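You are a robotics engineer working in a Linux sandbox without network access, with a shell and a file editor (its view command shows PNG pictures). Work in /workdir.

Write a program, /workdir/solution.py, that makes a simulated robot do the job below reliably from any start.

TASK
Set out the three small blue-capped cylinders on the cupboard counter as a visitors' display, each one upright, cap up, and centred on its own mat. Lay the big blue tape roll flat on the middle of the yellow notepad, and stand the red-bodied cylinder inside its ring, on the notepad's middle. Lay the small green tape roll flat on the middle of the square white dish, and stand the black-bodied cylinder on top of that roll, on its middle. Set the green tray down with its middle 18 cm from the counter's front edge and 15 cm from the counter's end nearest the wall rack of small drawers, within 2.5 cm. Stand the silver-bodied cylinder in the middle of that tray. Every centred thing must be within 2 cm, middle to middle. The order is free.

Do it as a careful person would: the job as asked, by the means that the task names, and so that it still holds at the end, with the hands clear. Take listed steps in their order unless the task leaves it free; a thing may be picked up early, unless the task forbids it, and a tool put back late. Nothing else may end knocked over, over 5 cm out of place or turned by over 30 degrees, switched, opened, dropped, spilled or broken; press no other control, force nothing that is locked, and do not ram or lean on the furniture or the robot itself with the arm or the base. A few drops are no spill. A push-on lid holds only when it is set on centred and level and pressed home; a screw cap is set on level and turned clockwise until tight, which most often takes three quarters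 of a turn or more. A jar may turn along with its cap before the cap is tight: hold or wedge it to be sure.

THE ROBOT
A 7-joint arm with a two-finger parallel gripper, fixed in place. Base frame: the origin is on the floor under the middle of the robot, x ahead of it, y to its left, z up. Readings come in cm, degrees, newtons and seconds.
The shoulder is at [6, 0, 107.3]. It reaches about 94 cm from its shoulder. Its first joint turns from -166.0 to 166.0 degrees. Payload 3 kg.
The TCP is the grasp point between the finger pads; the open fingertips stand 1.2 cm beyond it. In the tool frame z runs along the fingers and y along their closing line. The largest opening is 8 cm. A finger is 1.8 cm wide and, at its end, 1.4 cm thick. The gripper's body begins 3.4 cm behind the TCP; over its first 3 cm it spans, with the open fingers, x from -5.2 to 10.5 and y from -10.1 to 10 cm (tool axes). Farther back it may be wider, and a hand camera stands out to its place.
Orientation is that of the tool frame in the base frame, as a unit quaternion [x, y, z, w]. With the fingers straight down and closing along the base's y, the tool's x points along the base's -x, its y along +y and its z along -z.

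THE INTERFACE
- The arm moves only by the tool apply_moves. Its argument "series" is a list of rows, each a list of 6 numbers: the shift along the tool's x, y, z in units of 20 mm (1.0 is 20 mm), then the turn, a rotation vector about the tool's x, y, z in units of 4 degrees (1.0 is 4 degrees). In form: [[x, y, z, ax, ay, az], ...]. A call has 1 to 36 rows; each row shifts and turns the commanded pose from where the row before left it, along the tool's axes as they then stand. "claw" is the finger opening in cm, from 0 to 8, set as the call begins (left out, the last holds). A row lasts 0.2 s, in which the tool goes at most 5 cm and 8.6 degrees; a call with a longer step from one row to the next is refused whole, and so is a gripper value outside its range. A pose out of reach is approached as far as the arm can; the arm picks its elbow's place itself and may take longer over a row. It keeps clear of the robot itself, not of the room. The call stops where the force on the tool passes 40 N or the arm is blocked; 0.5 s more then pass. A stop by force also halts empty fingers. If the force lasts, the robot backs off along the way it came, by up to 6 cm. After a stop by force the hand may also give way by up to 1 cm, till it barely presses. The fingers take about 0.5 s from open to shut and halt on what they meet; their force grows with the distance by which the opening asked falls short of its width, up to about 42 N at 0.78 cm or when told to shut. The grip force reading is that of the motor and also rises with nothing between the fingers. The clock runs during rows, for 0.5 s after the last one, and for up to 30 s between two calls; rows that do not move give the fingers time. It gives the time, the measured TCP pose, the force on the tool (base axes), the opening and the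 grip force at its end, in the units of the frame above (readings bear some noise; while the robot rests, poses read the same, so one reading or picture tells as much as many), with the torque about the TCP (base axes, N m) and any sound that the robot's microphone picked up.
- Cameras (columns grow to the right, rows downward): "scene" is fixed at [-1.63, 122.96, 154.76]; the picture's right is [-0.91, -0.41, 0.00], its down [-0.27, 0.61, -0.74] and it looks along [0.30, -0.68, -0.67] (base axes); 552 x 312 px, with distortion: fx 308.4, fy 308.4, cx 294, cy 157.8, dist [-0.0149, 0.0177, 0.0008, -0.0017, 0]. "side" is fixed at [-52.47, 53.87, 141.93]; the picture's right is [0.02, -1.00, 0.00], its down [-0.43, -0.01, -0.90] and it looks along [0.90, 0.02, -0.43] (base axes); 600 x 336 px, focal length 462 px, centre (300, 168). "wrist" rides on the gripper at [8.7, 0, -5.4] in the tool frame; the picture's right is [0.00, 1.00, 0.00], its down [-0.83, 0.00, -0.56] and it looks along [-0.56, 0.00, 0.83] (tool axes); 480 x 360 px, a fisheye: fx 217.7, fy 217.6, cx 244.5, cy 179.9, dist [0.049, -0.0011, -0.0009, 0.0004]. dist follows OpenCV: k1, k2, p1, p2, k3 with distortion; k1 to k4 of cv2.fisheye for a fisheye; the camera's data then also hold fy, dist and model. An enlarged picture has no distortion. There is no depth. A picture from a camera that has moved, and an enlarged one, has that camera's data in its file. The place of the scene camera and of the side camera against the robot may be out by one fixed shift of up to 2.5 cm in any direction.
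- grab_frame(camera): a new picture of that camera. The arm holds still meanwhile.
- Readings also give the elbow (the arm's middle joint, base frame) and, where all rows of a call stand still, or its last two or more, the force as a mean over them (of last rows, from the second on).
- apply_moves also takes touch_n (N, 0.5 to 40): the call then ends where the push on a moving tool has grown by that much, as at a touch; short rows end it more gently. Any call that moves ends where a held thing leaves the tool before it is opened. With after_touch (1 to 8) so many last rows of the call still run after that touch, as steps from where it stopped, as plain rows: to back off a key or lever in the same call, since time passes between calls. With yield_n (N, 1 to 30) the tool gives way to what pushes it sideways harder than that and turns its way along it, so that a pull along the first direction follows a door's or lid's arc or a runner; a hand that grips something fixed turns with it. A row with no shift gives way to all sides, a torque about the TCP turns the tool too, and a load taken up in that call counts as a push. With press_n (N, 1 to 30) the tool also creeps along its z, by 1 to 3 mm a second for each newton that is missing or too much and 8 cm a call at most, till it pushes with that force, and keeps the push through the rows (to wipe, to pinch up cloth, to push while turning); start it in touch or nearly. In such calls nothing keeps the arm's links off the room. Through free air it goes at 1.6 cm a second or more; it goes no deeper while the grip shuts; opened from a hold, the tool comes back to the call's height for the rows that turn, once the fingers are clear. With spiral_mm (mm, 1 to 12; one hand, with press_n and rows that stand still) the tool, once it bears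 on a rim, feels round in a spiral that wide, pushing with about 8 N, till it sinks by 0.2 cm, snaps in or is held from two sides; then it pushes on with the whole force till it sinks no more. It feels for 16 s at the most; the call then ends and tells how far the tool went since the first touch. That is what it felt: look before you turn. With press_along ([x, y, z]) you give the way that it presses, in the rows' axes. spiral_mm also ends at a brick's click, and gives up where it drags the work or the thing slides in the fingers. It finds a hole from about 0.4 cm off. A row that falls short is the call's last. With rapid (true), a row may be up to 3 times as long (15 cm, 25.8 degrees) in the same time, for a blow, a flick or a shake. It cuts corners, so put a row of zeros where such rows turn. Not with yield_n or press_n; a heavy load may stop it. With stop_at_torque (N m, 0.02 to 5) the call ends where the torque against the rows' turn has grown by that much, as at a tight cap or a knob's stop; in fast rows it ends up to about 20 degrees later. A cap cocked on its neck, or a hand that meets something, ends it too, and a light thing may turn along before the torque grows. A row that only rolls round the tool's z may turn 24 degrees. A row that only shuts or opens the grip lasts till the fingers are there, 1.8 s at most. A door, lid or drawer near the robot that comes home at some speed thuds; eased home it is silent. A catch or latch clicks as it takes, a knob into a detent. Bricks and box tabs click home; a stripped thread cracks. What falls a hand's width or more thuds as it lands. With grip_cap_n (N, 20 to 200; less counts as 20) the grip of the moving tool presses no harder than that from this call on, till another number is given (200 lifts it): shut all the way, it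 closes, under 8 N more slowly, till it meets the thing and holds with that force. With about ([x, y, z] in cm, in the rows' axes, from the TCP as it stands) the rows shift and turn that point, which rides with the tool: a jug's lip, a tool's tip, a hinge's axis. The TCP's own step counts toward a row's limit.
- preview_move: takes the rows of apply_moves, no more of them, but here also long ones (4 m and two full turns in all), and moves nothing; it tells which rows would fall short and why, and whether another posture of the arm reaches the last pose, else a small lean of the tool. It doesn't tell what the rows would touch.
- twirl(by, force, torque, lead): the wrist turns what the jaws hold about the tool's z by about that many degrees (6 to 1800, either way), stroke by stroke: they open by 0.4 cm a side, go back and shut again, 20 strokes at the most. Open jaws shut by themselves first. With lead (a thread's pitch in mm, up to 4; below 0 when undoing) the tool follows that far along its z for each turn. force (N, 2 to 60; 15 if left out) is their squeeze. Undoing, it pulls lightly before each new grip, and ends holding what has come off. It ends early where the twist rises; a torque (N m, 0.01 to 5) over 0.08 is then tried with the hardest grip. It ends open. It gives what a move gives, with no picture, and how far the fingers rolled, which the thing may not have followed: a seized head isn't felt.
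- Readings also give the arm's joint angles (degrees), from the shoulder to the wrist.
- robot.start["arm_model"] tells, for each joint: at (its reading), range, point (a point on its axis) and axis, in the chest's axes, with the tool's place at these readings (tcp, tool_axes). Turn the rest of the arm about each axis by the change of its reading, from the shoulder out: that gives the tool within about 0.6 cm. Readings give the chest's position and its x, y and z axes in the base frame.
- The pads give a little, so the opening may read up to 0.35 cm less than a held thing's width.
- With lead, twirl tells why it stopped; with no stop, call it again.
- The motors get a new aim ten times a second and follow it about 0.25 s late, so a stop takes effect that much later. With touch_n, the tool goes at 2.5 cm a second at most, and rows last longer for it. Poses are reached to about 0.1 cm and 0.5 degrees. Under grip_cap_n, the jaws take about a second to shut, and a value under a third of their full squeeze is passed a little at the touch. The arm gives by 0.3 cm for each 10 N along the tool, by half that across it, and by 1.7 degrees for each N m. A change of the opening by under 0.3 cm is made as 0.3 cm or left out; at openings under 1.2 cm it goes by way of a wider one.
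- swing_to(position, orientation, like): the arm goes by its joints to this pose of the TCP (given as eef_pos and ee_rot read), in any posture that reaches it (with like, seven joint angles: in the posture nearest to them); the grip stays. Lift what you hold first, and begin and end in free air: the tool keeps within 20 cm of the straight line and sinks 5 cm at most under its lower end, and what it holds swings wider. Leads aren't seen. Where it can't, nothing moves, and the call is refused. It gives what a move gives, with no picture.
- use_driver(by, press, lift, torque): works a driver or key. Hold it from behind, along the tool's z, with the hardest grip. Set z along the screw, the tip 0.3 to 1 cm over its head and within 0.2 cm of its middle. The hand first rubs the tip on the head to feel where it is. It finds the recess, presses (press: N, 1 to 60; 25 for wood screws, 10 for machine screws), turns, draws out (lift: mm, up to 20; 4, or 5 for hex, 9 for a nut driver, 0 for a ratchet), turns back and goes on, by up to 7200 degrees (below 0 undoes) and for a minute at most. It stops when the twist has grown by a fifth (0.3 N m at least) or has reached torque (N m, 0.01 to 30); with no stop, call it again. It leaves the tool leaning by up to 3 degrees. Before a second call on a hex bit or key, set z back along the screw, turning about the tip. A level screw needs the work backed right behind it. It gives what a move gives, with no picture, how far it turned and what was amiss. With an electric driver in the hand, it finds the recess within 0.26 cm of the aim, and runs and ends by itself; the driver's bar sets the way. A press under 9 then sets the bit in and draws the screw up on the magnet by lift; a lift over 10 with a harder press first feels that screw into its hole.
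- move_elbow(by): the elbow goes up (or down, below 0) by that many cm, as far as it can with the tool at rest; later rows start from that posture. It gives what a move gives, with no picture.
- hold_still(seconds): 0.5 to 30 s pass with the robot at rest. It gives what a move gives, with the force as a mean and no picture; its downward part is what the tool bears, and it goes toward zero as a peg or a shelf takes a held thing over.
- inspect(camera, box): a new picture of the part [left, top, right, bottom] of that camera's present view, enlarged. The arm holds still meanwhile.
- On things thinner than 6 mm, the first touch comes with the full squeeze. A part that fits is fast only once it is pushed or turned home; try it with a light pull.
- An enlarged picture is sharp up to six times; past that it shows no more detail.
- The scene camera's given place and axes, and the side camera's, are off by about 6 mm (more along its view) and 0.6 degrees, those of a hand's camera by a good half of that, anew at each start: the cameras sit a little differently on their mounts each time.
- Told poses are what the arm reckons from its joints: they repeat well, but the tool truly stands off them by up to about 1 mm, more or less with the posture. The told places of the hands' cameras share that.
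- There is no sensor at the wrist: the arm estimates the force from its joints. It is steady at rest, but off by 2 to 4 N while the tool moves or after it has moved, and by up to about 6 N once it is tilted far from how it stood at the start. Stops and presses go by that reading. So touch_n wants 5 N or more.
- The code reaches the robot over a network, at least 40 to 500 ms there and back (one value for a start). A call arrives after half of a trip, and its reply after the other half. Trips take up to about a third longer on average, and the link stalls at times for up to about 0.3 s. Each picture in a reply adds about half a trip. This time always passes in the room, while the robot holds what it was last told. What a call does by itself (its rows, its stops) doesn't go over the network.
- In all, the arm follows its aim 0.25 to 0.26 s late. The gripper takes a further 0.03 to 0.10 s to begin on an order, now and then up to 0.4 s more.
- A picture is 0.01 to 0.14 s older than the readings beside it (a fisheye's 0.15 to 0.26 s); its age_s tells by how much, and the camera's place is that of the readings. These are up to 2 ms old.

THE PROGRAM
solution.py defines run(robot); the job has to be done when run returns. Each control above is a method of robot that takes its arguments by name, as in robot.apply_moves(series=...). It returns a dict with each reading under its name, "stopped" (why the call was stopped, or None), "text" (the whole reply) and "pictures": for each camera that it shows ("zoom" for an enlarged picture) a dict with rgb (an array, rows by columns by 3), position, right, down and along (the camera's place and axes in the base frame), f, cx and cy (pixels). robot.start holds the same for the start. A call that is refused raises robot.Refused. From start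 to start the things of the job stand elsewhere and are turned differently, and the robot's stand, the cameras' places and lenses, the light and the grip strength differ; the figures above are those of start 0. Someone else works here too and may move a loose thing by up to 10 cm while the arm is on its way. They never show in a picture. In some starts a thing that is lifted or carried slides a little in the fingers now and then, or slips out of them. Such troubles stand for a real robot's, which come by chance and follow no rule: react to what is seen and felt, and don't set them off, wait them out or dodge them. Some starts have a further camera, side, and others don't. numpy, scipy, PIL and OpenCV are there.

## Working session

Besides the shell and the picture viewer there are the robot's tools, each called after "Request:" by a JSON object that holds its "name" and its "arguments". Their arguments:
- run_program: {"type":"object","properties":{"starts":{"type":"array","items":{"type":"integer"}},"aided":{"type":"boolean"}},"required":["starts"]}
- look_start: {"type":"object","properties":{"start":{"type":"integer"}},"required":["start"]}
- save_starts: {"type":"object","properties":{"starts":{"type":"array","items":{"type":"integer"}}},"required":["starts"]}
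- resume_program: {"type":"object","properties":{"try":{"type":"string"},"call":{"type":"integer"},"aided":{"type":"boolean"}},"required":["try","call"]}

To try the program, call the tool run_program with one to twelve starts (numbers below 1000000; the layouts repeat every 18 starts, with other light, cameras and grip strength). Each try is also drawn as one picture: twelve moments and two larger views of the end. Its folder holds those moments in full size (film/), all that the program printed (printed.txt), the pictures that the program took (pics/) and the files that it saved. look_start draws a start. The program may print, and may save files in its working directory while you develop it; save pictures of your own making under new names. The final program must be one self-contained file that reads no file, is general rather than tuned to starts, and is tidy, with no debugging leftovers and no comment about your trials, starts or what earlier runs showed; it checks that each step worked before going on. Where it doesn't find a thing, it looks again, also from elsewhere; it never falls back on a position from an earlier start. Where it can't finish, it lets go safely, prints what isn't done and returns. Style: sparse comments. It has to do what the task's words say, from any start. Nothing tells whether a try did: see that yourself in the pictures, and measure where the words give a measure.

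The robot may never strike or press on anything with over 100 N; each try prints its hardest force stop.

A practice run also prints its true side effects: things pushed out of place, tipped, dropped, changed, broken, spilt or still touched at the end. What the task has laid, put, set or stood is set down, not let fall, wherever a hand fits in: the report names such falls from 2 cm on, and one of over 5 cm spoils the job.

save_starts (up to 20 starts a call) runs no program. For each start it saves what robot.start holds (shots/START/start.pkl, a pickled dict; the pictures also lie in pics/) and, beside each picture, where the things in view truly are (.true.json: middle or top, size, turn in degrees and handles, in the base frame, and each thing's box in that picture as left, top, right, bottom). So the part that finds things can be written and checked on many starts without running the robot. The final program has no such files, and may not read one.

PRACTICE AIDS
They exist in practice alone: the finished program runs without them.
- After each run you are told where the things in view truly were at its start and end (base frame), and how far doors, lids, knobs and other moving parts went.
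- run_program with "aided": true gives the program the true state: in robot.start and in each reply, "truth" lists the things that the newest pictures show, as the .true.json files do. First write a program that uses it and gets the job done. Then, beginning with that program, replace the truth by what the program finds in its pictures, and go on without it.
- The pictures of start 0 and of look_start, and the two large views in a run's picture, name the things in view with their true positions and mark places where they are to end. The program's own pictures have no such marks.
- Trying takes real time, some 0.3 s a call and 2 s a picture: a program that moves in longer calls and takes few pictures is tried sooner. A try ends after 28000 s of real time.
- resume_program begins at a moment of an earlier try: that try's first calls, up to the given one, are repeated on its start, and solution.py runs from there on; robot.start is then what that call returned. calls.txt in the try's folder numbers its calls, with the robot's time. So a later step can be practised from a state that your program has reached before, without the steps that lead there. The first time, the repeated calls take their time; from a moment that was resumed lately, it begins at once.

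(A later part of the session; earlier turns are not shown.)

View /workdir/pics/a.png

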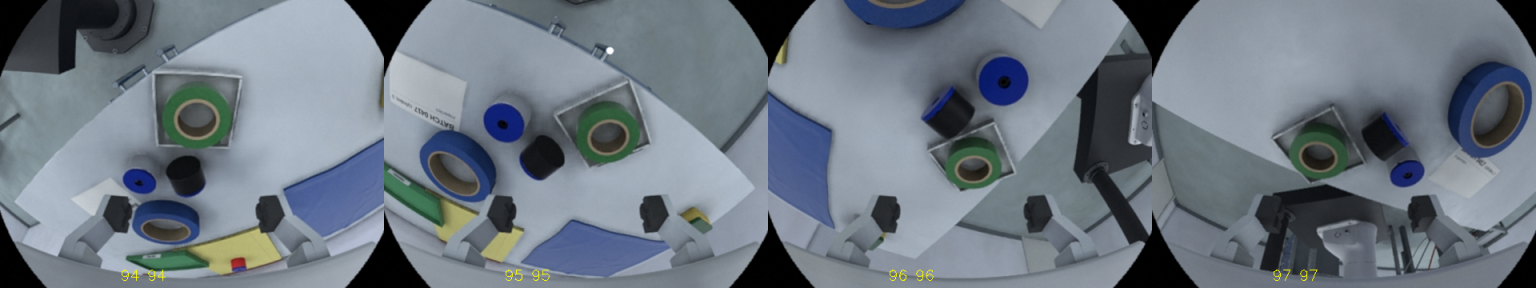

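```bash
cd /workdir && cat build.sh && wc -l dev/*.py && cat dev/job.py
```

```text
#!/bin/sh
cd /workdir/dev
cat geom.py arm.py view.py fit.py find.py scene.py job.py > ../solution.py
[ -n "$1" ] && cat trace.py >> ../solution.py
[ -n "$1" -a "$1" != dev ] && cat $1.py >> ../solution.py
cd .. && python -c "import ast;ast.parse(open('solution.py').read())" && wc -l solution.py
   82 dev/aided.py
   85 dev/aided2.py
  125 dev/arm.py
   33 dev/drops.py
  242 dev/find.py
  189 dev/fit.py
  163 dev/geom.py
  581 dev/job.py
  197 dev/scene.py
   64 dev/trace.py
   13 dev/upside.py
  113 dev/view.py
 1887 total


# Heights of the pads' middle on the thing, distance of the gripped wall from its middle, the width
# between the pads, openings to choose from, and how much the fingers open to let go.
GRIPS = {
    "roll": dict(heights=(1.8, 2.1), wall=0.0, width=6.2, openings=(8.0, 7.2), release=1.0),
    "ring": dict(heights=(1.85, 2.4), wall=4.7, width=1.8, openings=(4.0, 2.5), release=0.5),
    "tray": dict(heights=(1.4,), wall=5.55, width=0.4, openings=(3.0, 1.6), release=1.6)}
GRIPS.update({name: dict(heights=(1.85, 2.5), wall=0.0, width=4.0, openings=(6.5, 5.0), release=1.4) for name in CYLINDERS})

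ORDER = ("roll", "tray", "silver", "red", "ring", "black")
BASES = dict(roll="dish", tray=None, silver="tray", red="pad", ring="pad", black="roll")
AFTER = dict(silver="tray", ring="red", black="roll")
TRAY_SPOT = (18.0, 15.0)
CARRY, HOVER, HIGH = 4.4, 11.0, 24.0
ROLLS = np.arange(-90.0, 196, 15)
TILTS = (0.0, 15.0, 24.0, 30.0, 35.0, 40.0)
TRIES = 7


def holding(grip, thing, yaw):
    """The pose, near that yaw, in which the thing lies in the hand as grip."""
    if "half" in grip.shape:
        yaw = wrap(thing.yaw - np.degrees(np.arctan2(grip.R[1, 0], -grip.R[0, 0])), yaw, 180)
    tilt = wrap(np.degrees(np.arctan2(grip.axis[0], -grip.axis[2]) + np.arctan2(thing.axis @ heading(yaw), thing.axis[2])))
    R = Pose(UP, yaw, tilt).R
    return Pose(thing.middle - R @ grip.middle + grip.middle[1] * (R[:, 1] @ thing.axis) * UP, yaw, tilt)


def grips(name, tilt):
    """The ways in which the thing can lie in a hand that is tilted so against it, in the tool frame,
    each with its cost."""
    g, R = GRIPS[name], Pose(UP, 0, tilt).R
    height = g["heights"][0]
    if name in CYLINDERS:
        height = height + abs(tilt) / 120 if abs(tilt) <= 40 else SHAPES[name]["h"] / 2
    return [(abs(tilt) / 15 + 6 * rise, Thing(name, np.array([0, side, -height]) @ R + [0, 0, PAD_MIDDLE + rise], R.T))
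            for rise in np.subtract(g["heights"], g["heights"][0]) for side in {-g["wall"], g["wall"]}]


def viewing(target, pose, z, load=None):
    """The pose at that height, shifted so that the camera sees the target's far edge past the hand."""
    ahead, tilt = heading(pose.yaw), np.radians(pose.tilt)
    eye = pose.at_height(z).p + pose.R @ CAMERA
    sight = (eye[2] - target.top) * np.tan(np.radians(36 if load else 42) - tilt)
    beyond = ((target.points() - eye) @ ahead).max() - sight + (max(load.shape.get("r", 0) - 3.1, 0) if load else 0)
    return pose.at_height(z).shifted(beyond * ahead)


class Job:
    def __init__(self, robot):
        self.arm = Arm(robot)
        self.scene = Scene(self.arm)
        self.things = self.scene.things
        self.tries = dict.fromkeys(ORDER, 0)
        self.losses = dict.fromkeys(LAYERS, 0)
        self.tray_yaw = None
        self.checked = False

    # Moving

    def go(self, path, pace=3.0, **options):
        """Moves; returns whether a touch ended the move."""
        stopped = self.arm.move(path, pace, **options)
        load = self.scene.load
        if load and self.arm.gap < max(GRIPS[load.name]["width"] - 1.5, 0.07):
            self.scene.last_seen[load.name], self.scene.load = self.scene.carried(), None
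            raise Trouble(f"the {LABELS[load.name]} slipped out of the fingers")
        if stopped and ("touch_n" not in options or stopped == "it fell short"):
            raise Trouble(f"the arm stopped: {stopped}")
        return bool(stopped)

    def carry_height(self, pose, load):
        return self.scene.z + CARRY - (load.points() @ pose.R.T)[:, 2].min()

    def toll(self, path, gap):
        """The cost of a path. A load is kept over the counter and, where it can be, away from other things."""
        scene, load, cost = self.scene, self.scene.load, 0.0
        below = (lambda pose: pose.p + pose.R @ load.middle)
        edge = min(6.0, *(scene.counter.margin(below(pose)) - 0.5 for pose in (path[0], path[-1]))) if load else 0
        for start, end in zip(path, path[1:]):
            count = int(np.ceil(start.steps_to(end, 2.5, 9.0)))
            for pose in (start.toward(end, (i + 1) / count) for i in range(count)):
                cost += 0.1 + 0.2 * scene.risk(pose, gap, load)
                if load:
                    p, size = below(pose), load.shape.get("r", 7.0)
                    cost += np.inf if scene.counter.margin(p) < edge else 0
                    for thing in scene.others(None)[:-1]:
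                        room = thing.distance(np.r_[p[:2], thing.top - 0.1]) - size
                        cost += 0.3 * ramp(-room, -2, 0) * min(thing.shape["h"], 2) ** 2 / 4
                if cost == np.inf:
                    return cost
        return cost

    def withdraw(self):
        pose = self.arm.pose
        self.go([pose.shifted(3.8 * pose.R[:, 2] / pose.R[2, 2])], 1.5)

    def travel(self, goal, **options):
        """Goes to the pose by the safest of a few ways; an empty hand rises first."""
        counter, here, load = self.scene.counter, self.arm.pose, self.scene.load
        start, end = here, goal
        if not load:
            start, end = (self.scene.drawn_back(pose.at_height(self.scene.z + HOVER)) if pose.p[2] < self.scene.z + HOVER - 0.5
                          else pose for pose in (here, goal))
        ways = [[]]
        for depth in (30.0, 20.0):
            ways.append([pose.shifted(min(depth - counter.place(pose.p)[0], 0) * counter.inward) for pose in (start, end)])
            ways.append([pose.shifted((depth - counter.place(pose.p)[0]) * counter.inward) for pose in (start, end)])
        aside = np.cross(UP, unit(end.p - start.p))
        ways += [[start.toward(end, 0.5).shifted(d * aside)] for d in (-14, -7, 7, 14)]
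        gap = max(self.arm.gap, options.get("claw", 0))
        costs = [self.toll([start, *way, end], gap) + 0.3 * len(way) for way in ways]
        if min(costs) == np.inf:
            raise Trouble("there is no free way for the hand")
        path = [here, start, *ways[np.argmin(costs)], end, goal]
        if start is not here:
            self.go([start])
        self.go([pose for last, pose in zip(path[1:], path[2:]) if last.steps_to(pose, 0.05, 0.2) > 1] or [goal],
                2.0 if load else 3.0, **options)

    def visit(self, target, height=HOVER, rolls=ROLLS):
        """Takes a picture of the target with the empty hand."""
        if self.arm.twist > 55:
            self.stand_back()
        options = []
        for tilt in (0.0, 25.0, -15.0):
            for yaw in self.arm.azimuth(target.p) + rolls:
                ideal = viewing(target, Pose(target.p, yaw, tilt), self.scene.z + height)
                pose = self.scene.drawn_back(ideal)
                options.append((self.scene.risk(pose, 8) + apart(pose.p, ideal.p) / 4 + abs(tilt) / 40
                                + abs(yaw - self.arm.pose.yaw) / 200, pose))
        cost, pose = min(options, key=lambda option: option[0])
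        if cost == np.inf:
            raise Trouble("a place that had to be looked at is out of reach")
        self.travel(pose, claw=8)
        return self.scene.look()

    def stand_back(self):
        """Takes the empty hand up and back into free air, and unwinds the arm there."""
        counter = self.scene.counter
        azimuth = self.arm.azimuth(counter.point(15, np.clip(counter.place(self.arm.tcp)[1], 15, counter.length - 15)))
        p = self.arm.polar(40, azimuth, 0)
        roll = np.clip(self.arm.pose.yaw - self.arm.azimuth(self.arm.tcp), -60, 160)
        pose = Pose([*p[:2], self.scene.z + HIGH], azimuth + roll)
        try:
            self.travel(pose, claw=8)
        except Trouble:
            if self.arm.twist < 30 or self.arm.tcp[2] < self.scene.z + HOVER - 2:
                raise
        if self.arm.twist > 30:
            self.arm.swing(pose)

    # Looking

    def look_from(self, radius, azimuth, rise, yaw, tilt):
        pose = Pose(self.arm.polar(radius, azimuth, rise), yaw, tilt)
        if not self.arm.swing(pose):
            self.arm.move([pose])
        return self.scene.look()

    def face_notepad(self):
        start = self.arm.azimuth(self.arm.tcp)
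        for azimuth in np.clip(start + np.array([0, -50, 50, -100, 100]), -140, 140):
            view = self.look_from(34, azimuth, 23, azimuth, -5)
            labels, count = ndimage.label(view.maps["yellow"] * view.free > 0.5)
            sizes = np.bincount(labels.ravel())[1:]
            if count and sizes.max() > 600:
                middle = ndimage.center_of_mass(labels == np.argmax(sizes) + 1)[::-1]
                return view, view.on_plane(middle, self.arm.shoulder[2] - 18)
        raise Trouble("the notepad was not found")

    def outline_counter(self, views, angles):
        things = list(self.things.values())
        edge, angle = front_edge(views, things, self.arm.shoulder, self.scene.z, angles)
        return [counter_end(views, things, edge, heading(angle), heading(angle + side)) for side in (-90, 90)], angle

    def survey(self, swerve):
        """Looks over the whole counter, sets the camera right and finds everything on it."""
        scene, arm = self.scene, self.arm
        arm.grip(8)
        view, pad = self.face_notepad()
        facing, centre = arm.azimuth(pad) + swerve, 0.75 * pad + 0.25 * arm.shoulder
        views = [view] + [self.look_from(33, facing + turn, 24, facing + turn, -6) for turn in (-30, 30)]
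        scene.z = counter_height(views, centre, arm.shoulder[2] - 45, arm.shoulder[2] + 2)
        for name in scene.missing:
            if name != "dish":
                scene.search(name, views, centre, 65)
        if len(self.things) < 3:
            raise Trouble("too few things were found on the counter")
        corners, angle = self.outline_counter(views, facing + np.arange(-60, 60, 1.5))
        counter = Counter(corners, heading(angle))
        facing = arm.azimuth(counter.point(30, counter.length / 2)) + swerve
        wall = [self.look_from(42, facing + turn, 22, (facing + turn + angle) / 2, -33) for turn in (12, -32)]
        for turn in (-25, 22):
            views.append(self.look_from(48, facing + turn, scene.z + 26 - arm.shoulder[2], facing + turn + 175, 22))
        views += wall
        things, lift = calibrate(views, list(self.things.values()))
        scene.z += lift
        self.things.update({thing.name: thing for thing in things})
        corners, angle = self.outline_counter(views[:5], angle + np.arange(-3, 3, 0.25))
        rack = drawer_rack(views[:3] + wall, corners[0], heading(angle), heading(angle + 90), apart(*corners))
        scene.counter = counter = Counter(corners, heading(angle), rack)
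        centre = counter.point(counter.depth / 2, counter.length / 2)
        for name in scene.missing:
            if not scene.search(name, views[:5], centre, counter.length / 2 + 5):
                likely = scene.sightings(name, views[:5], centre, counter.length / 2 + 5, 5)
                scene.last_seen.update({name: thing for thing in likely[:1]})
        for view in views[:5]:
            counter.note_clutter(view, scene.others(None))

    def examine(self, spot, reach):
        """Looks at the spot from all sides for a thing that may not be lying level."""
        scene, name, views = self.scene, spot.name, []
        rolls = np.array([-80.0, 10.0, 100.0, 190.0])
        for roll in rolls[::1 if self.arm.pose.yaw - self.arm.azimuth(spot.p) < 55 else -1]:
            try:
                views.append(self.visit(spot, HOVER, roll + np.array([-15, 0, 15])))
            except Trouble:
                continue
        if not views:
            return False
        level = scene.take(name) if scene.search(name, views, spot.p, reach) else None
        if name in GRIPS and not (level and level.agree > 0.85) and scene.search_askew(name, views, spot.p, reach):
            return True
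        if level:
            self.things[name] = level
        return bool(level) or name in CYLINDERS and scene.search_upturned(name, views, spot.p, reach)

    def hunt(self, name, rolls):
        """Looks for a missing thing where it was last seen, then all over the counter."""
        scene, counter = self.scene, self.scene.counter
        spots = [Thing(name, counter.point(u, v * counter.length)) for u in (14, 36) for v in (0.2, 0.5, 0.75)]
        if name in scene.last_seen:
            last = scene.last_seen[name].level(scene.z)
            self.losses[name] += 1
            if self.losses[name] == 1:
                scene.check(self.visit(last, HOVER + 3))
            if name in self.things or self.examine(last, 12):
                return
            spots.sort(key=lambda spot: apart(spot.p, last.p))
        tried = []
        for spot in spots:
            view = self.visit(spot, HIGH, rolls)
            scene.check(view)
            if name in self.things or scene.search(name, [view], spot.p, 30):
                return
            for seed in scene.sightings(name, [view], spot.p, 25, 2):
                if all(apart(seed.p, other.p) > 4 for other in tried):
                    tried.append(seed)
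                    if scene.search(name, [self.visit(seed)], seed.p, 8) or self.examine(seed, 6):
                        return
        raise Trouble(f"the {LABELS[name]} was not found")

    def inspect(self):
        for group in (("dish", "roll", "black"), ("pad",), ("ring", "red"), ("tray", "silver")):
            if group[0] in self.things:
                self.scene.check(self.visit(self.things[group[0]]), group)

    # The goals

    def tray_spots(self):
        counter = self.scene.counter
        tray = self.things.get("tray") or self.scene.carried()
        yaw, spots = wrap(bearing(counter.along), self.tray_yaw, 90), []
        for turn in (0, 90):
            for du, dv in ((0, 0), (0, -0.7), (0, 0.7), (-0.7, 0), (0.7, 0)):
                spot = tray.at(counter.point(TRAY_SPOT[0] + du, TRAY_SPOT[1] + dv), rot(UP, yaw + turn))
                fixed = [other for other in self.in_the_way(spot) if other not in GRIPS]
                spots.append((spot, 100 * len(fixed) + 0.3 * counter.cover(spot) + 0.3 * np.hypot(du, dv) + turn / 30))
        return min(spots, key=lambda spot: spot[1])[0]

    def goal(self, name):
        if name == "tray":
            return self.tray_spots()
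        base = self.things[BASES[name]]
        middle = self.things["red"].p if name == "ring" else base.p
        return Thing(name, [*middle[:2], base.p[2] + base.shape.get("floor", base.shape["h"])])
< truncated lines 299-317 >
... spot.name in CYLINDERS and other.name == "ring" and apart(spot.p, other.p) < other.shape["r"]:
                return True
            lifted = spot.at(spot.p + 0.25 * UP)
            return min(other.distance(lifted.points()).min(), lifted.distance(other.points() + 0.3 * UP).min()) < 0.1

        return [other.name for other in self.scene.others(spot.name)
                if other.name not in (spot.name, BASES[spot.name]) and touching(other)]

    def parking(self, name, near):
        """A bare place on the counter for the thing, away from all else."""
        scene, counter = self.scene, self.scene.counter
        taken = [thing for thing in scene.others(name) if thing.name != name]
        taken += [] if name == "tray" else [Thing("tray", counter.point(*TRAY_SPOT), rot(UP, bearing(counter.along)))]
        spots = []
        for u in np.arange(8, 42, 3.0):
            for v in np.arange(8, counter.length - 8, 3.0):
                spot = Thing(name, counter.point(u, v), rot(UP, self.tray_yaw))
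                pts = spot.points()
                room = min([thing.distance(pts).min() for thing in taken] + [counter.margin(pts).min()]
                           + [scene.last_seen[lost].distance(pts).min() - 8 for lost in scene.missing])
                strain = self.arm.strain(Pose(spot.p, self.arm.azimuth(spot.p) + 50))
                spots.append((max(5 - room, 0) ** 2 + 0.1 * counter.cover(spot) + strain + apart(spot.p, near) / 15, spot))
        spots.sort(key=lambda spot: spot[0])
        if scene.load:
            spots = [(cost + min([np.inf] + [way[0] for way in self.placings(scene.load, spot, None)]), spot)
                     for cost, spot in spots[:30]]
        return min(spots, key=lambda spot: spot[0])[1]

    # Picking and placing

    def placing(self, grip, spot, yaw):
        """The pose in which the load comes to touch at spot, as level as the hand can hold it."""
        level = holding(grip, spot, yaw)
        pose = Pose(UP, level.yaw, np.clip(level.tilt, -22, 41))
        pose.p = spot.middle - pose.R @ grip.middle
        pose.p[2] = spot.p[2] - (grip.points() @ pose.R.T)[:, 2].min()
        if grip.name == "ring" and "red" in self.things and apart(spot.p, self.things["red"].p) < 0.5:
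            # Leaves room for the inner finger between the ring and the cylinder.
            pose = pose.shifted(unit((pose.p - spot.p) * [1, 1, 0]))
        return pose

    def outlook(self, pose, grip, spot, target):
        return viewing(self.things[target] if target else spot, pose, self.carry_height(pose, grip), grip) \
            if target or "r" in grip.shape else pose.at_height(self.carry_height(pose, grip))

    def placings(self, grip, spot, target):
        """The cost and the pose of each way to put the thing down."""
        g, scene, ways = GRIPS[grip.name], self.scene, []
        for yaw in self.arm.azimuth(spot.p) + (ROLLS if "r" in grip.shape else np.array([-45.0, 135.0])):
            pose = self.placing(grip, spot, yaw)
            cost = scene.risk(pose, g["width"] + g["release"], skip=grip.name)
            if cost == np.inf and scene.load:
                cost = 4 + scene.risk(pose.shifted(0.3 * UP), g["width"] + g["release"], skip=grip.name)
            if cost < np.inf:
                look = self.outlook(pose, grip, spot, target)
                cost += 0.5 * sum(scene.risk(q, g["width"], skip=grip.name) for q in (look, pose.at_height(look.p[2])))
                cost += max(7 - scene.counter.margin(look.p + look.R @ grip.middle), 0) ** 2 / 4
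                ways.append((cost, pose))
        return ways

    def grasp_yaws(self, thing):
        """The hand's headings at which the pads meet the thing squarely."""
        azimuth = self.arm.azimuth(thing.p)
        if "half" in thing.shape:
            return azimuth + np.array([-45.0, 135.0])
        yaws = np.r_[azimuth + ROLLS, wrap(bearing(thing.axis) + np.array([0, 180]), azimuth + 50)]
        return [yaw for yaw in yaws if abs(thing.axis @ heading(yaw + 90)) < 0.1]

    def plan(self, name, spot, target):
        """The best grasp from which the thing can also be put down at spot."""
        scene, thing, best = self.scene, self.things[name], (np.inf,)
        tilts = TILTS + ((-10.0, -20.0) if name in scene.askew else ()) + ((55.0, 65.0, -35.0, -48.0) if thing.lean > 35 else ())
        if thing.lean > 135:
            # A cylinder that stands on its cap is laid on its side first.
            tilts = (-115.0, -125.0, -135.0)
        for extra, grip in sorted((option for tilt in tilts for option in grips(name, tilt)), key=lambda option: option[0]):
            ends = self.placings(grip, spot, target) if extra < best[0] else []
            for yaw in self.grasp_yaws(thing) if ends else ():
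                pose = holding(grip, thing, yaw)
                rest = (extra + scene.risk(self.hovering(pose), 8) / 2 + abs(pose.yaw - self.arm.pose.yaw) / 400
                        + min(cost + abs(end.yaw - pose.yaw) / 200 for cost, end in ends))
                for penalty, opening in enumerate(GRIPS[name]["openings"] if rest < best[0] else ()):
                    cost = rest + 1.5 * penalty + scene.risk(pose, opening, skip=name)
                    if cost < best[0]:
                        best = (cost, grip, pose.yaw, opening)
        if best[0] == np.inf:
            raise Trouble(f"the hand has no room to move the {LABELS[name]}")
        return best[1:]

    def hovering(self, pose):
        return self.scene.drawn_back(pose.at_height(self.scene.z + HOVER).shifted((1 + pose.tilt / 8) * heading(pose.yaw)))

    def watch(self, needed=(), watched=None):
        """Takes a picture and brings all that it shows up to date."""
        view = self.scene.look()
        if self.scene.load:
            self.scene.measure_load(view)
        self.scene.check(view, needed, watched)

    def approach(self, name, find_spot, target, choosy):
        """Brings the open fingers over the thing, looking twice on the way. Returns the grip, its pose
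        and the opening, or None if the pictures call for another plan."""
        scene = self.scene
        spot = find_spot()
        grip, yaw, opening = self.plan(name, spot, target)
        pose = holding(grip, self.things[name], yaw)
        bearable = scene.risk(pose, opening, skip=name) + (3 if choosy else 100)
        self.travel(self.hovering(pose), claw=8)
        for height in (max(self.things[name].top + 3.3 - pose.p[2], 3.5), None):
            self.watch(*(([], name) if name in scene.askew else ([name],)))
            expected, pose = pose, holding(grip, self.things[name], yaw)
            if (expected.steps_to(pose, 2.0, 15) > 1 or apart(find_spot().p, spot.p) > 1.5
                    or scene.risk(pose, opening, skip=name) > bearable):
                return None
            if height:
                self.go([pose.shifted(height * UP)], claw=opening)
        if apart(expected.p, pose.p) > 0.3:
            self.go([pose.at_height(self.arm.tcp[2])], 1.0)
        return grip, pose, opening

    def pick(self, name, find_spot, target):
        scene, arm = self.scene, self.arm
        for choosy in (True, True, False, False):
            if approached := self.approach(name, find_spot, target, choosy):
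                break
        else:
            raise Trouble(f"the {LABELS[name]} or something beside it keeps moving")
        grip, pose, opening = approached
        if self.go([pose], 0.8, touch_n=8) and arm.tcp[2] > pose.p[2] + 0.3:
            scene.lose(name)
            self.withdraw()
            raise Trouble(f"the fingers met something on the way down to the {LABELS[name]}")
        arm.grip(0)
        if not max(GRIPS[name]["width"] - 0.7, 0.07) < arm.gap < GRIPS[name]["width"] + 0.4:
            scene.lose(name)
            arm.grip(opening)
            self.withdraw()
            raise Trouble(f"the fingers did not close on the {LABELS[name]}")
        thing, self.losses[name] = scene.take(name), 0
        shift = ((thing.middle - arm.tcp) @ arm.axes - grip.middle) * [1, 0, 1]
        scene.load = grip.at(grip.p + (shift if not GRIPS[name]["wall"] or thing.lean < 3 else 0))
        self.go([pose.at_height(max(self.carry_height(pose, scene.load), pose.p[2] + 1.5))], 1.5)
        self.watch()

    def place(self, find_spot, target):
        """Carries the load to its spot, which may change with each look, and sets it down."""
        scene, arm, name = self.scene, self.arm, self.scene.load.name
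        needed, slack = [target] if target else [], 0.4 if target else 1.2
        for _ in range(5):
            spot = find_spot()
            ways = [(cost + abs(pose.yaw - arm.pose.yaw) / 200, pose) for cost, pose in self.placings(scene.load, spot, target)]
            cost, pose = min(ways, key=lambda way: way[0], default=(np.inf, None))
            if cost == np.inf or self.in_the_way(spot):
                raise Trouble(f"there is no room to set the {LABELS[name]} down")
            self.travel(self.outlook(pose, scene.load, spot, target))
            self.watch(needed)
            if apart(find_spot().p, spot.p) > 2.5:
                continue
            spot = find_spot()
            pose = self.placing(scene.load, spot, pose.yaw)
            above = pose.at_height(max(self.carry_height(pose, scene.load), pose.p[2] + 1.2))
            self.go([arm.pose.at_height(above.p[2]), above], 1.5)
            self.watch(watched=target)
            if apart(find_spot().p, spot.p) > 0.4 or self.in_the_way(spot):
                continue
            pose = self.placing(scene.load, spot, pose.yaw)
            if self.lower(pose) and arm.tcp[2] < pose.p[2] + slack:
                return self.release(spot.p[2])
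            slack += 0.4
            self.go([above], 1.0)
        raise Trouble(f"the {LABELS[name]} would not go down at its place")

    def lower(self, pose):
        """Lowers the load; returns whether it touched. A load that sags may swing level on the way."""
        load = self.scene.load
        if self.arm.pose.steps_to(pose.at_height(self.arm.pose.p[2]), 0.15, 1.0) > 1:
            self.go([pose.at_height(self.arm.pose.p[2])], 1.0)
        depth = 1.5 + min(np.ptp((load.points() @ pose.R.T)[:, 2]) - load.shape["h"], 3.0)
        return self.go([pose.shifted(0.6 * UP)], 0.8, touch_n=7) or self.go([pose.shifted(-depth * UP)], 0.15, touch_n=6)

    def release(self, z):
        thing = self.scene.carried().level(z)
        self.arm.grip(self.arm.gap + GRIPS[thing.name]["release"])
        self.things[thing.name], self.scene.load = thing, None
        self.withdraw()
        return thing

    def transfer(self, name, find_spot, target=None):
        if self.arm.twist > 30:
            self.stand_back()
        self.pick(name, find_spot, target)
        thing = self.place(find_spot, target)
        seen = self.things[target] if target and name != "ring" else thing
        look = self.scene.drawn_back(viewing(seen, self.arm.pose, self.scene.z + HOVER))
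        if self.scene.risk(look, 8) < np.inf:
            self.travel(look, claw=8)
            view = self.scene.look()
        else:
            view = self.visit(seen)
        self.scene.check(view, [name, target])

    def advance(self, name):
        """Clears what is on the thing or at its place, lays it level, or else brings it there."""
        scene, thing = self.scene, self.things[name]
        blockers = [other.name for other in self.things.values() if scene.bearer(other)[0] == name]
        if name in CYLINDERS and "ring" in self.things and apart(thing.p, self.things["ring"].p) < 2.5:
            blockers.append("ring")
        if name in scene.askew:
            blockers.append(name)
        else:
            blockers += [other for other in self.in_the_way(self.goal(name)) if other in GRIPS]
        if blockers:
            blocker = max(blockers, key=lambda other: self.things[other].top + 5 * (other == "ring"))
            spot = self.parking(blocker, self.things[blocker].p)
            self.transfer(blocker, lambda: spot)
        elif name == "tray":
            spot = self.goal(name)
            self.transfer(name, lambda: spot)
        else:
            self.transfer(name, lambda: self.goal(name), "red" if name == "ring" else BASES[name])

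    def put_down(self):
        """Gets the hand empty without a fall."""
        if self.scene.load:
            try:
                spot = self.parking(self.scene.load.name, self.scene.carried().p)
                self.place(lambda: spot, None)
            except Trouble as trouble:
                print(f"Could not put it aside: {trouble}.")
        if self.scene.load:
            drop = self.scene.carried().points()[:, 2].min() - self.scene.z + 1.0
            self.go([self.arm.pose.shifted(-drop * UP)], 0.25, touch_n=6)
            self.scene.lose(self.release(self.scene.z).name)

    def next_step(self):
        ready = [name for name in ORDER if name in self.things and self.tries[name] < TRIES and not self.done(name)
                 and (name in self.scene.askew or (name not in AFTER or self.done(AFTER[name]))
                      and (BASES[name] in self.things or not BASES[name]))]
        return min(ready, key=lambda name: (self.tries[name] // 3, name not in self.scene.askew), default=None)

    def work(self):
        for swerve in (0, 12, -12):
            try:
                self.survey(swerve)
                break
            except Trouble as trouble:
                print(f"Looking again: {trouble}.")
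                self.things.clear()
        else:
            return
        self.tray_yaw = self.things["tray"].yaw if "tray" in self.things else bearing(self.scene.counter.along)
        hunts = dict.fromkeys(LAYERS, 0)
        for _ in range(80):
            try:
                self.put_down()
                step = self.next_step()
                lost = [name for name in self.scene.missing if hunts[name] < (1 if step else 3)]
                if lost:
                    hunts[lost[0]] += 1
                    self.hunt(lost[0], ROLLS[4:10] if hunts[lost[0]] % 2 else ROLLS[15:])
                    hunts[lost[0]] = 0
                elif step:
                    self.tries[step] += 1
                    self.checked = False
                    self.advance(step)
                elif self.checked:
                    return
                else:
                    self.inspect()
                    self.checked = True
            except Trouble as trouble:
                print(f"Trying again: {trouble}.")


def run(robot):
    job = Job(robot)
    job.work()
    if job.scene.counter:
        try:
            job.put_down()
            job.stand_back()
        except Trouble as trouble:
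            print(f"Could not draw back: {trouble}.")
    left = [LABELS[name] for name in ORDER if not (job.scene.counter and job.done(name))]
    print("Not in place: " + ", ".join(left) + "." if left else "The display is set out.")
```

```bash
cd /workdir && cat dev/scene.py
```

```text
# Each of these can lie on the ones before it.
LAYERS = ("pad", "tray", "dish", "ring", "roll") + CYLINDERS
LABELS = dict(pad="notepad", tray="green tray", dish="white dish", ring="blue tape roll", roll="green tape roll",
              red="red cylinder", black="black cylinder", silver="silver cylinder")


def convincing(fit):
    return fit.shown >= 0.25 and fit.agree >= 0.7 and fit.spread < 0.35


class Things(dict):
    def __missing__(self, name):
        raise Trouble(f"the {LABELS[name]} is no longer where it was")


class Scene:
    """What is known of the counter, the things on it and the load in the hand (in the tool frame)."""

    def __init__(self, arm):
        self.arm = arm
        self.camera = self.counter = self.z = self.load = None
        self.things, self.last_seen, self.askew = Things(), {}, set()

    @property
    def missing(self):
        return [name for name in LAYERS if name not in self.things and not (self.load and self.load.name == name)]

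    def lose(self, name):
        self.last_seen[name] = self.take(name)

    def take(self, name):
        self.askew.discard(name)
        return self.things.pop(name)

    def carried(self):
        return self.load.at(self.arm.tcp + self.arm.axes @ self.load.p, self.arm.axes @ self.load.R)

    def others(self, name):
        return [thing for thing in self.things.values() if thing.name != name] + ([self.carried()] if self.load else [])

    def look(self):
        picture = self.arm.picture()
        self.camera = self.camera or Camera(picture)
        return View(self.camera, picture, self.arm.tcp, self.arm.axes, self.arm.gap)

    def bearer(self, thing):
        """The name of what the thing rests on (None for the counter) and the height of that surface."""
        best = (None, self.z)
        for name in LAYERS[:min(LAYERS.index(thing.name), LAYERS.index("red"))]:
            if name in self.things:
                other = self.things[name]
                s, q = other.shape, ((thing.p - other.p) @ other.R)[:2]
                if "r" in s:
                    over = thing.name in CYLINDERS and (s["hole"] if name == "ring" else -1) < np.hypot(*q) < s["r"]
                else:
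                    over = (np.abs(q) < s["half"]).all()
                height = other.p[2] + s.get("floor", s["h"])
                if over and height > best[1]:
                    best = (name, height)
        return best

    def fitted(self, seed, views):
        thing = seed
        if thing.name in self.askew:
            return refine(views, thing, self.others(thing.name), (1, 1, 0.1, 1, 1, 2), reaches=(0.6, 0.35))
        for _ in range(2):
            level = self.bearer(thing)[1]
            thing = refine(views, thing.level(level), self.others(thing.name))
            if abs(self.bearer(thing)[1] - level) < 0.05:
                break
        return thing

    def is_right_one(self, thing, views):
        if thing.name not in CYLINDERS:
            return True
        others = self.others(thing.name)
        if any(other.name in CYLINDERS and np.linalg.norm(other.p - thing.p) < 2.5 for other in others):
            return False
        colour = body_colour(views, thing, others)
        if len(set(self.missing) & set(CYLINDERS)) > 1:
            return colour == thing.name
        return colour is None or (colour == "red") == (thing.name == "red")

    def sightings(self, name, views, centre, reach, most):
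        seeds = sightings(name, views, np.r_[centre[:2], self.z], reach, most, self.others(name))
        return [seed for seed in seeds if not self.counter or self.counter.margin(seed.p) > -2]

    def search(self, name, views, centre, reach):
        """Looks for a missing thing within reach (cm) of centre."""
        seeds = self.sightings(name, views, centre, reach, 5 if name in CYLINDERS else 3)
        roll, last = self.things.get("roll"), self.last_seen.get(name)
        if roll and last and apart(roll.p, centre) < reach and apart(roll.p, last.p) < 12 and (name == "dish" or name in CYLINDERS):
            seeds += [Thing(name, roll.p, rot(UP, yaw)) for yaw in ((0, 45) if name == "dish" else (0,))]
        for seed in seeds:
            turns = (0, -15, 15) if name == "dish" else (0,)
            thing = max((self.fitted(seed.at(seed.p, rot(UP, turn) @ seed.R), views) for turn in turns),
                        key=lambda fit: fit.agree - 0.05 * fit.misfit)
            if convincing(thing) and self.is_right_one(thing, views):
                self.things[name] = thing
                return True
        return False

    def search_askew(self, name, views, centre, reach):
        """Looks for a missing thing that leans on something or lies on its side."""
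        others, fits, seeds = self.others(name), [], []
        for view in views:
            seeds += [seed for seed in self.sightings(name, [view], centre, reach, 2)
                      if all(apart(seed.p, other.p) > 1.5 for other in seeds)]
        for seed in seeds:
            for lean in (20, 50, 90) if name in CYLINDERS else (15,):
                for way in range(0, 360, 30 if lean > 20 else 60):
                    guess = seed.at(seed.p, rot(heading(way), lean) @ seed.R)
                    shift = -guess.shape["h"] * guess.axis
                    shift[2] = self.bearer(seed)[1] - guess.points()[:, 2].min()
                    fits.append(refine(views, guess.at(guess.p + shift), others, LOOSE, reaches=(1.8, 1.0)))
        fits = sorted(fits, key=lambda fit: -fit.support)[:6]
        for thing in sorted((refine(views, fit, others, LOOSE) for fit in fits), key=lambda fit: fit.misfit - fit.support / 20):
            if convincing(thing) and -0.4 < thing.points()[:, 2].min() - self.z < 4.5 and self.is_right_one(thing, views):
                self.things[name] = thing
                if thing.lean > 3 or abs(thing.p[2] - self.bearer(thing)[1]) > 0.4:
                    self.askew.add(name)
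                return True
        return False

    def search_upturned(self, name, views, centre, reach):
        levels = {self.z} | {base.p[2] + base.shape.get("floor", base.shape["h"]) for base in self.others(name)
                             if base.name in LAYERS[:5] and base.distance(centre) < reach}
        score, thing = max((upturned(name, views, np.r_[centre[:2], z], reach) for z in levels), key=lambda find: find[0])
        if score > 0.38 and self.counter.margin(thing.p) > 0:
            self.things[name] = thing
            self.askew.add(name)
        return name in self.things

    def check(self, view, needed=(), watched=None):
        """Brings the things in view up to date. The needed ones have to be measured; the watched
        one only has to be where it was."""
        for name in LAYERS:
            thing = self.things.get(name)
            if thing and (name in needed or name == watched or apart(thing.p, view.eye) < 32):
                fit = self.fitted(thing, [view])
                if convincing(fit):
                    if name in needed or apart(fit.p, thing.p) > (0.4 if name == watched else 1.2):
                        self.things[name] = fit
                    continue
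                edges = Edges(view, thing, self.others(name), 0.5)
                shown = edges.shown.sum()
                gone = shown > (0.2 if name == watched else 0.6) * len(edges.shown) and edges.agree.sum() < 0.4 * shown
                if gone or name in needed:
                    self.lose(name)
            if name in self.missing and name in self.last_seen and apart(self.last_seen[name].p, view.eye) < 40:
                self.search(name, [view], self.last_seen[name].p, 15)
        self.counter.note_clutter(view, self.others(None))

    def measure_load(self, view):
        """Finds how the load lies in the fingers now: it may have slid, and sag if held by its wall."""
        tcp, axes, load = self.arm.tcp, self.arm.axes, self.carried()
        side = np.sign(self.load.p[1]) if abs(self.load.p[1]) > 2 else 0
        fits = []
        for slide, sag in ((0, 0), (0.65, 0), (0.65, 6), (0.65, 12), (0.65, 20))[:5 if side else 2]:
            guess = nudged(load.at(load.p - slide * UP), np.array([0, 0, 0, side * sag, 0, 0]), axes, tcp + axes[:, 2])
            freedom = (0.5, 0.15, 0.2, 1.5 + sag / 2, 8, 1.5) if side else (0.7, 0.15, 0.7, 1.5, 8, 1.5)
            fit = refine([view], guess, [], freedom, axes, tcp + axes[:, 2], (1.0, 0.5, 0.3))
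            if fit.shown > 0.15 and fit.agree > 0.6:
                fits.append((fit.misfit - fit.agree + np.linalg.norm(fit.p - guess.p) / 2, fit))
                if fit.agree > 0.85 and np.linalg.norm(fit.p - load.p) < 0.3:
                    break
        if fits:
            fit = min(fits, key=lambda option: option[0])[1]
            self.load = fit.at((fit.p - tcp) @ axes, axes.T @ fit.R)
        return bool(fits)

    def risk(self, pose, gap, load=None, skip=None):
        """How tight the pose is for the hand and its load; infinite where they would touch something."""
        cost = self.arm.strain(pose)
        if cost == np.inf:
            return cost
        pts = np.vstack([PALM, finger_points(gap)] + ([load.points()] if load else [])) @ pose.R.T + pose.p
        counter, heights = self.counter, pts[:, 2] - self.z
        rooms = [heights.min(), (counter.headroom(pts) - 0.7) * 0.6]
        for thing in self.things.values():
            low = pts[pts[:, 2] < thing.top + 1.5]
            if thing.name != skip and len(low):
                rooms.append(thing.distance(low).min())
        if min(rooms) < 0.08:
            return np.inf
        for kind, height, weight in ((CLOTH, 1.5, 4.0), (SOLID, 4.0, 10.0), (SOLID, 8.0, 1.5)):
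            cost += weight * ramp(-counter.room(pts[heights < height], kind), -1.5, -0.3)
        return cost + sum(max(1.5 - room, 0) ** 2 for room in rooms)

    def drawn_back(self, pose):
        """The pose, shifted toward the front edge till the hand is well clear of the rack and the wall."""
        for _ in range(12):
            if self.counter.headroom(PALM @ pose.R.T + pose.p) < 2.8:
                pose = pose.shifted(-self.counter.inward)
        return pose
```

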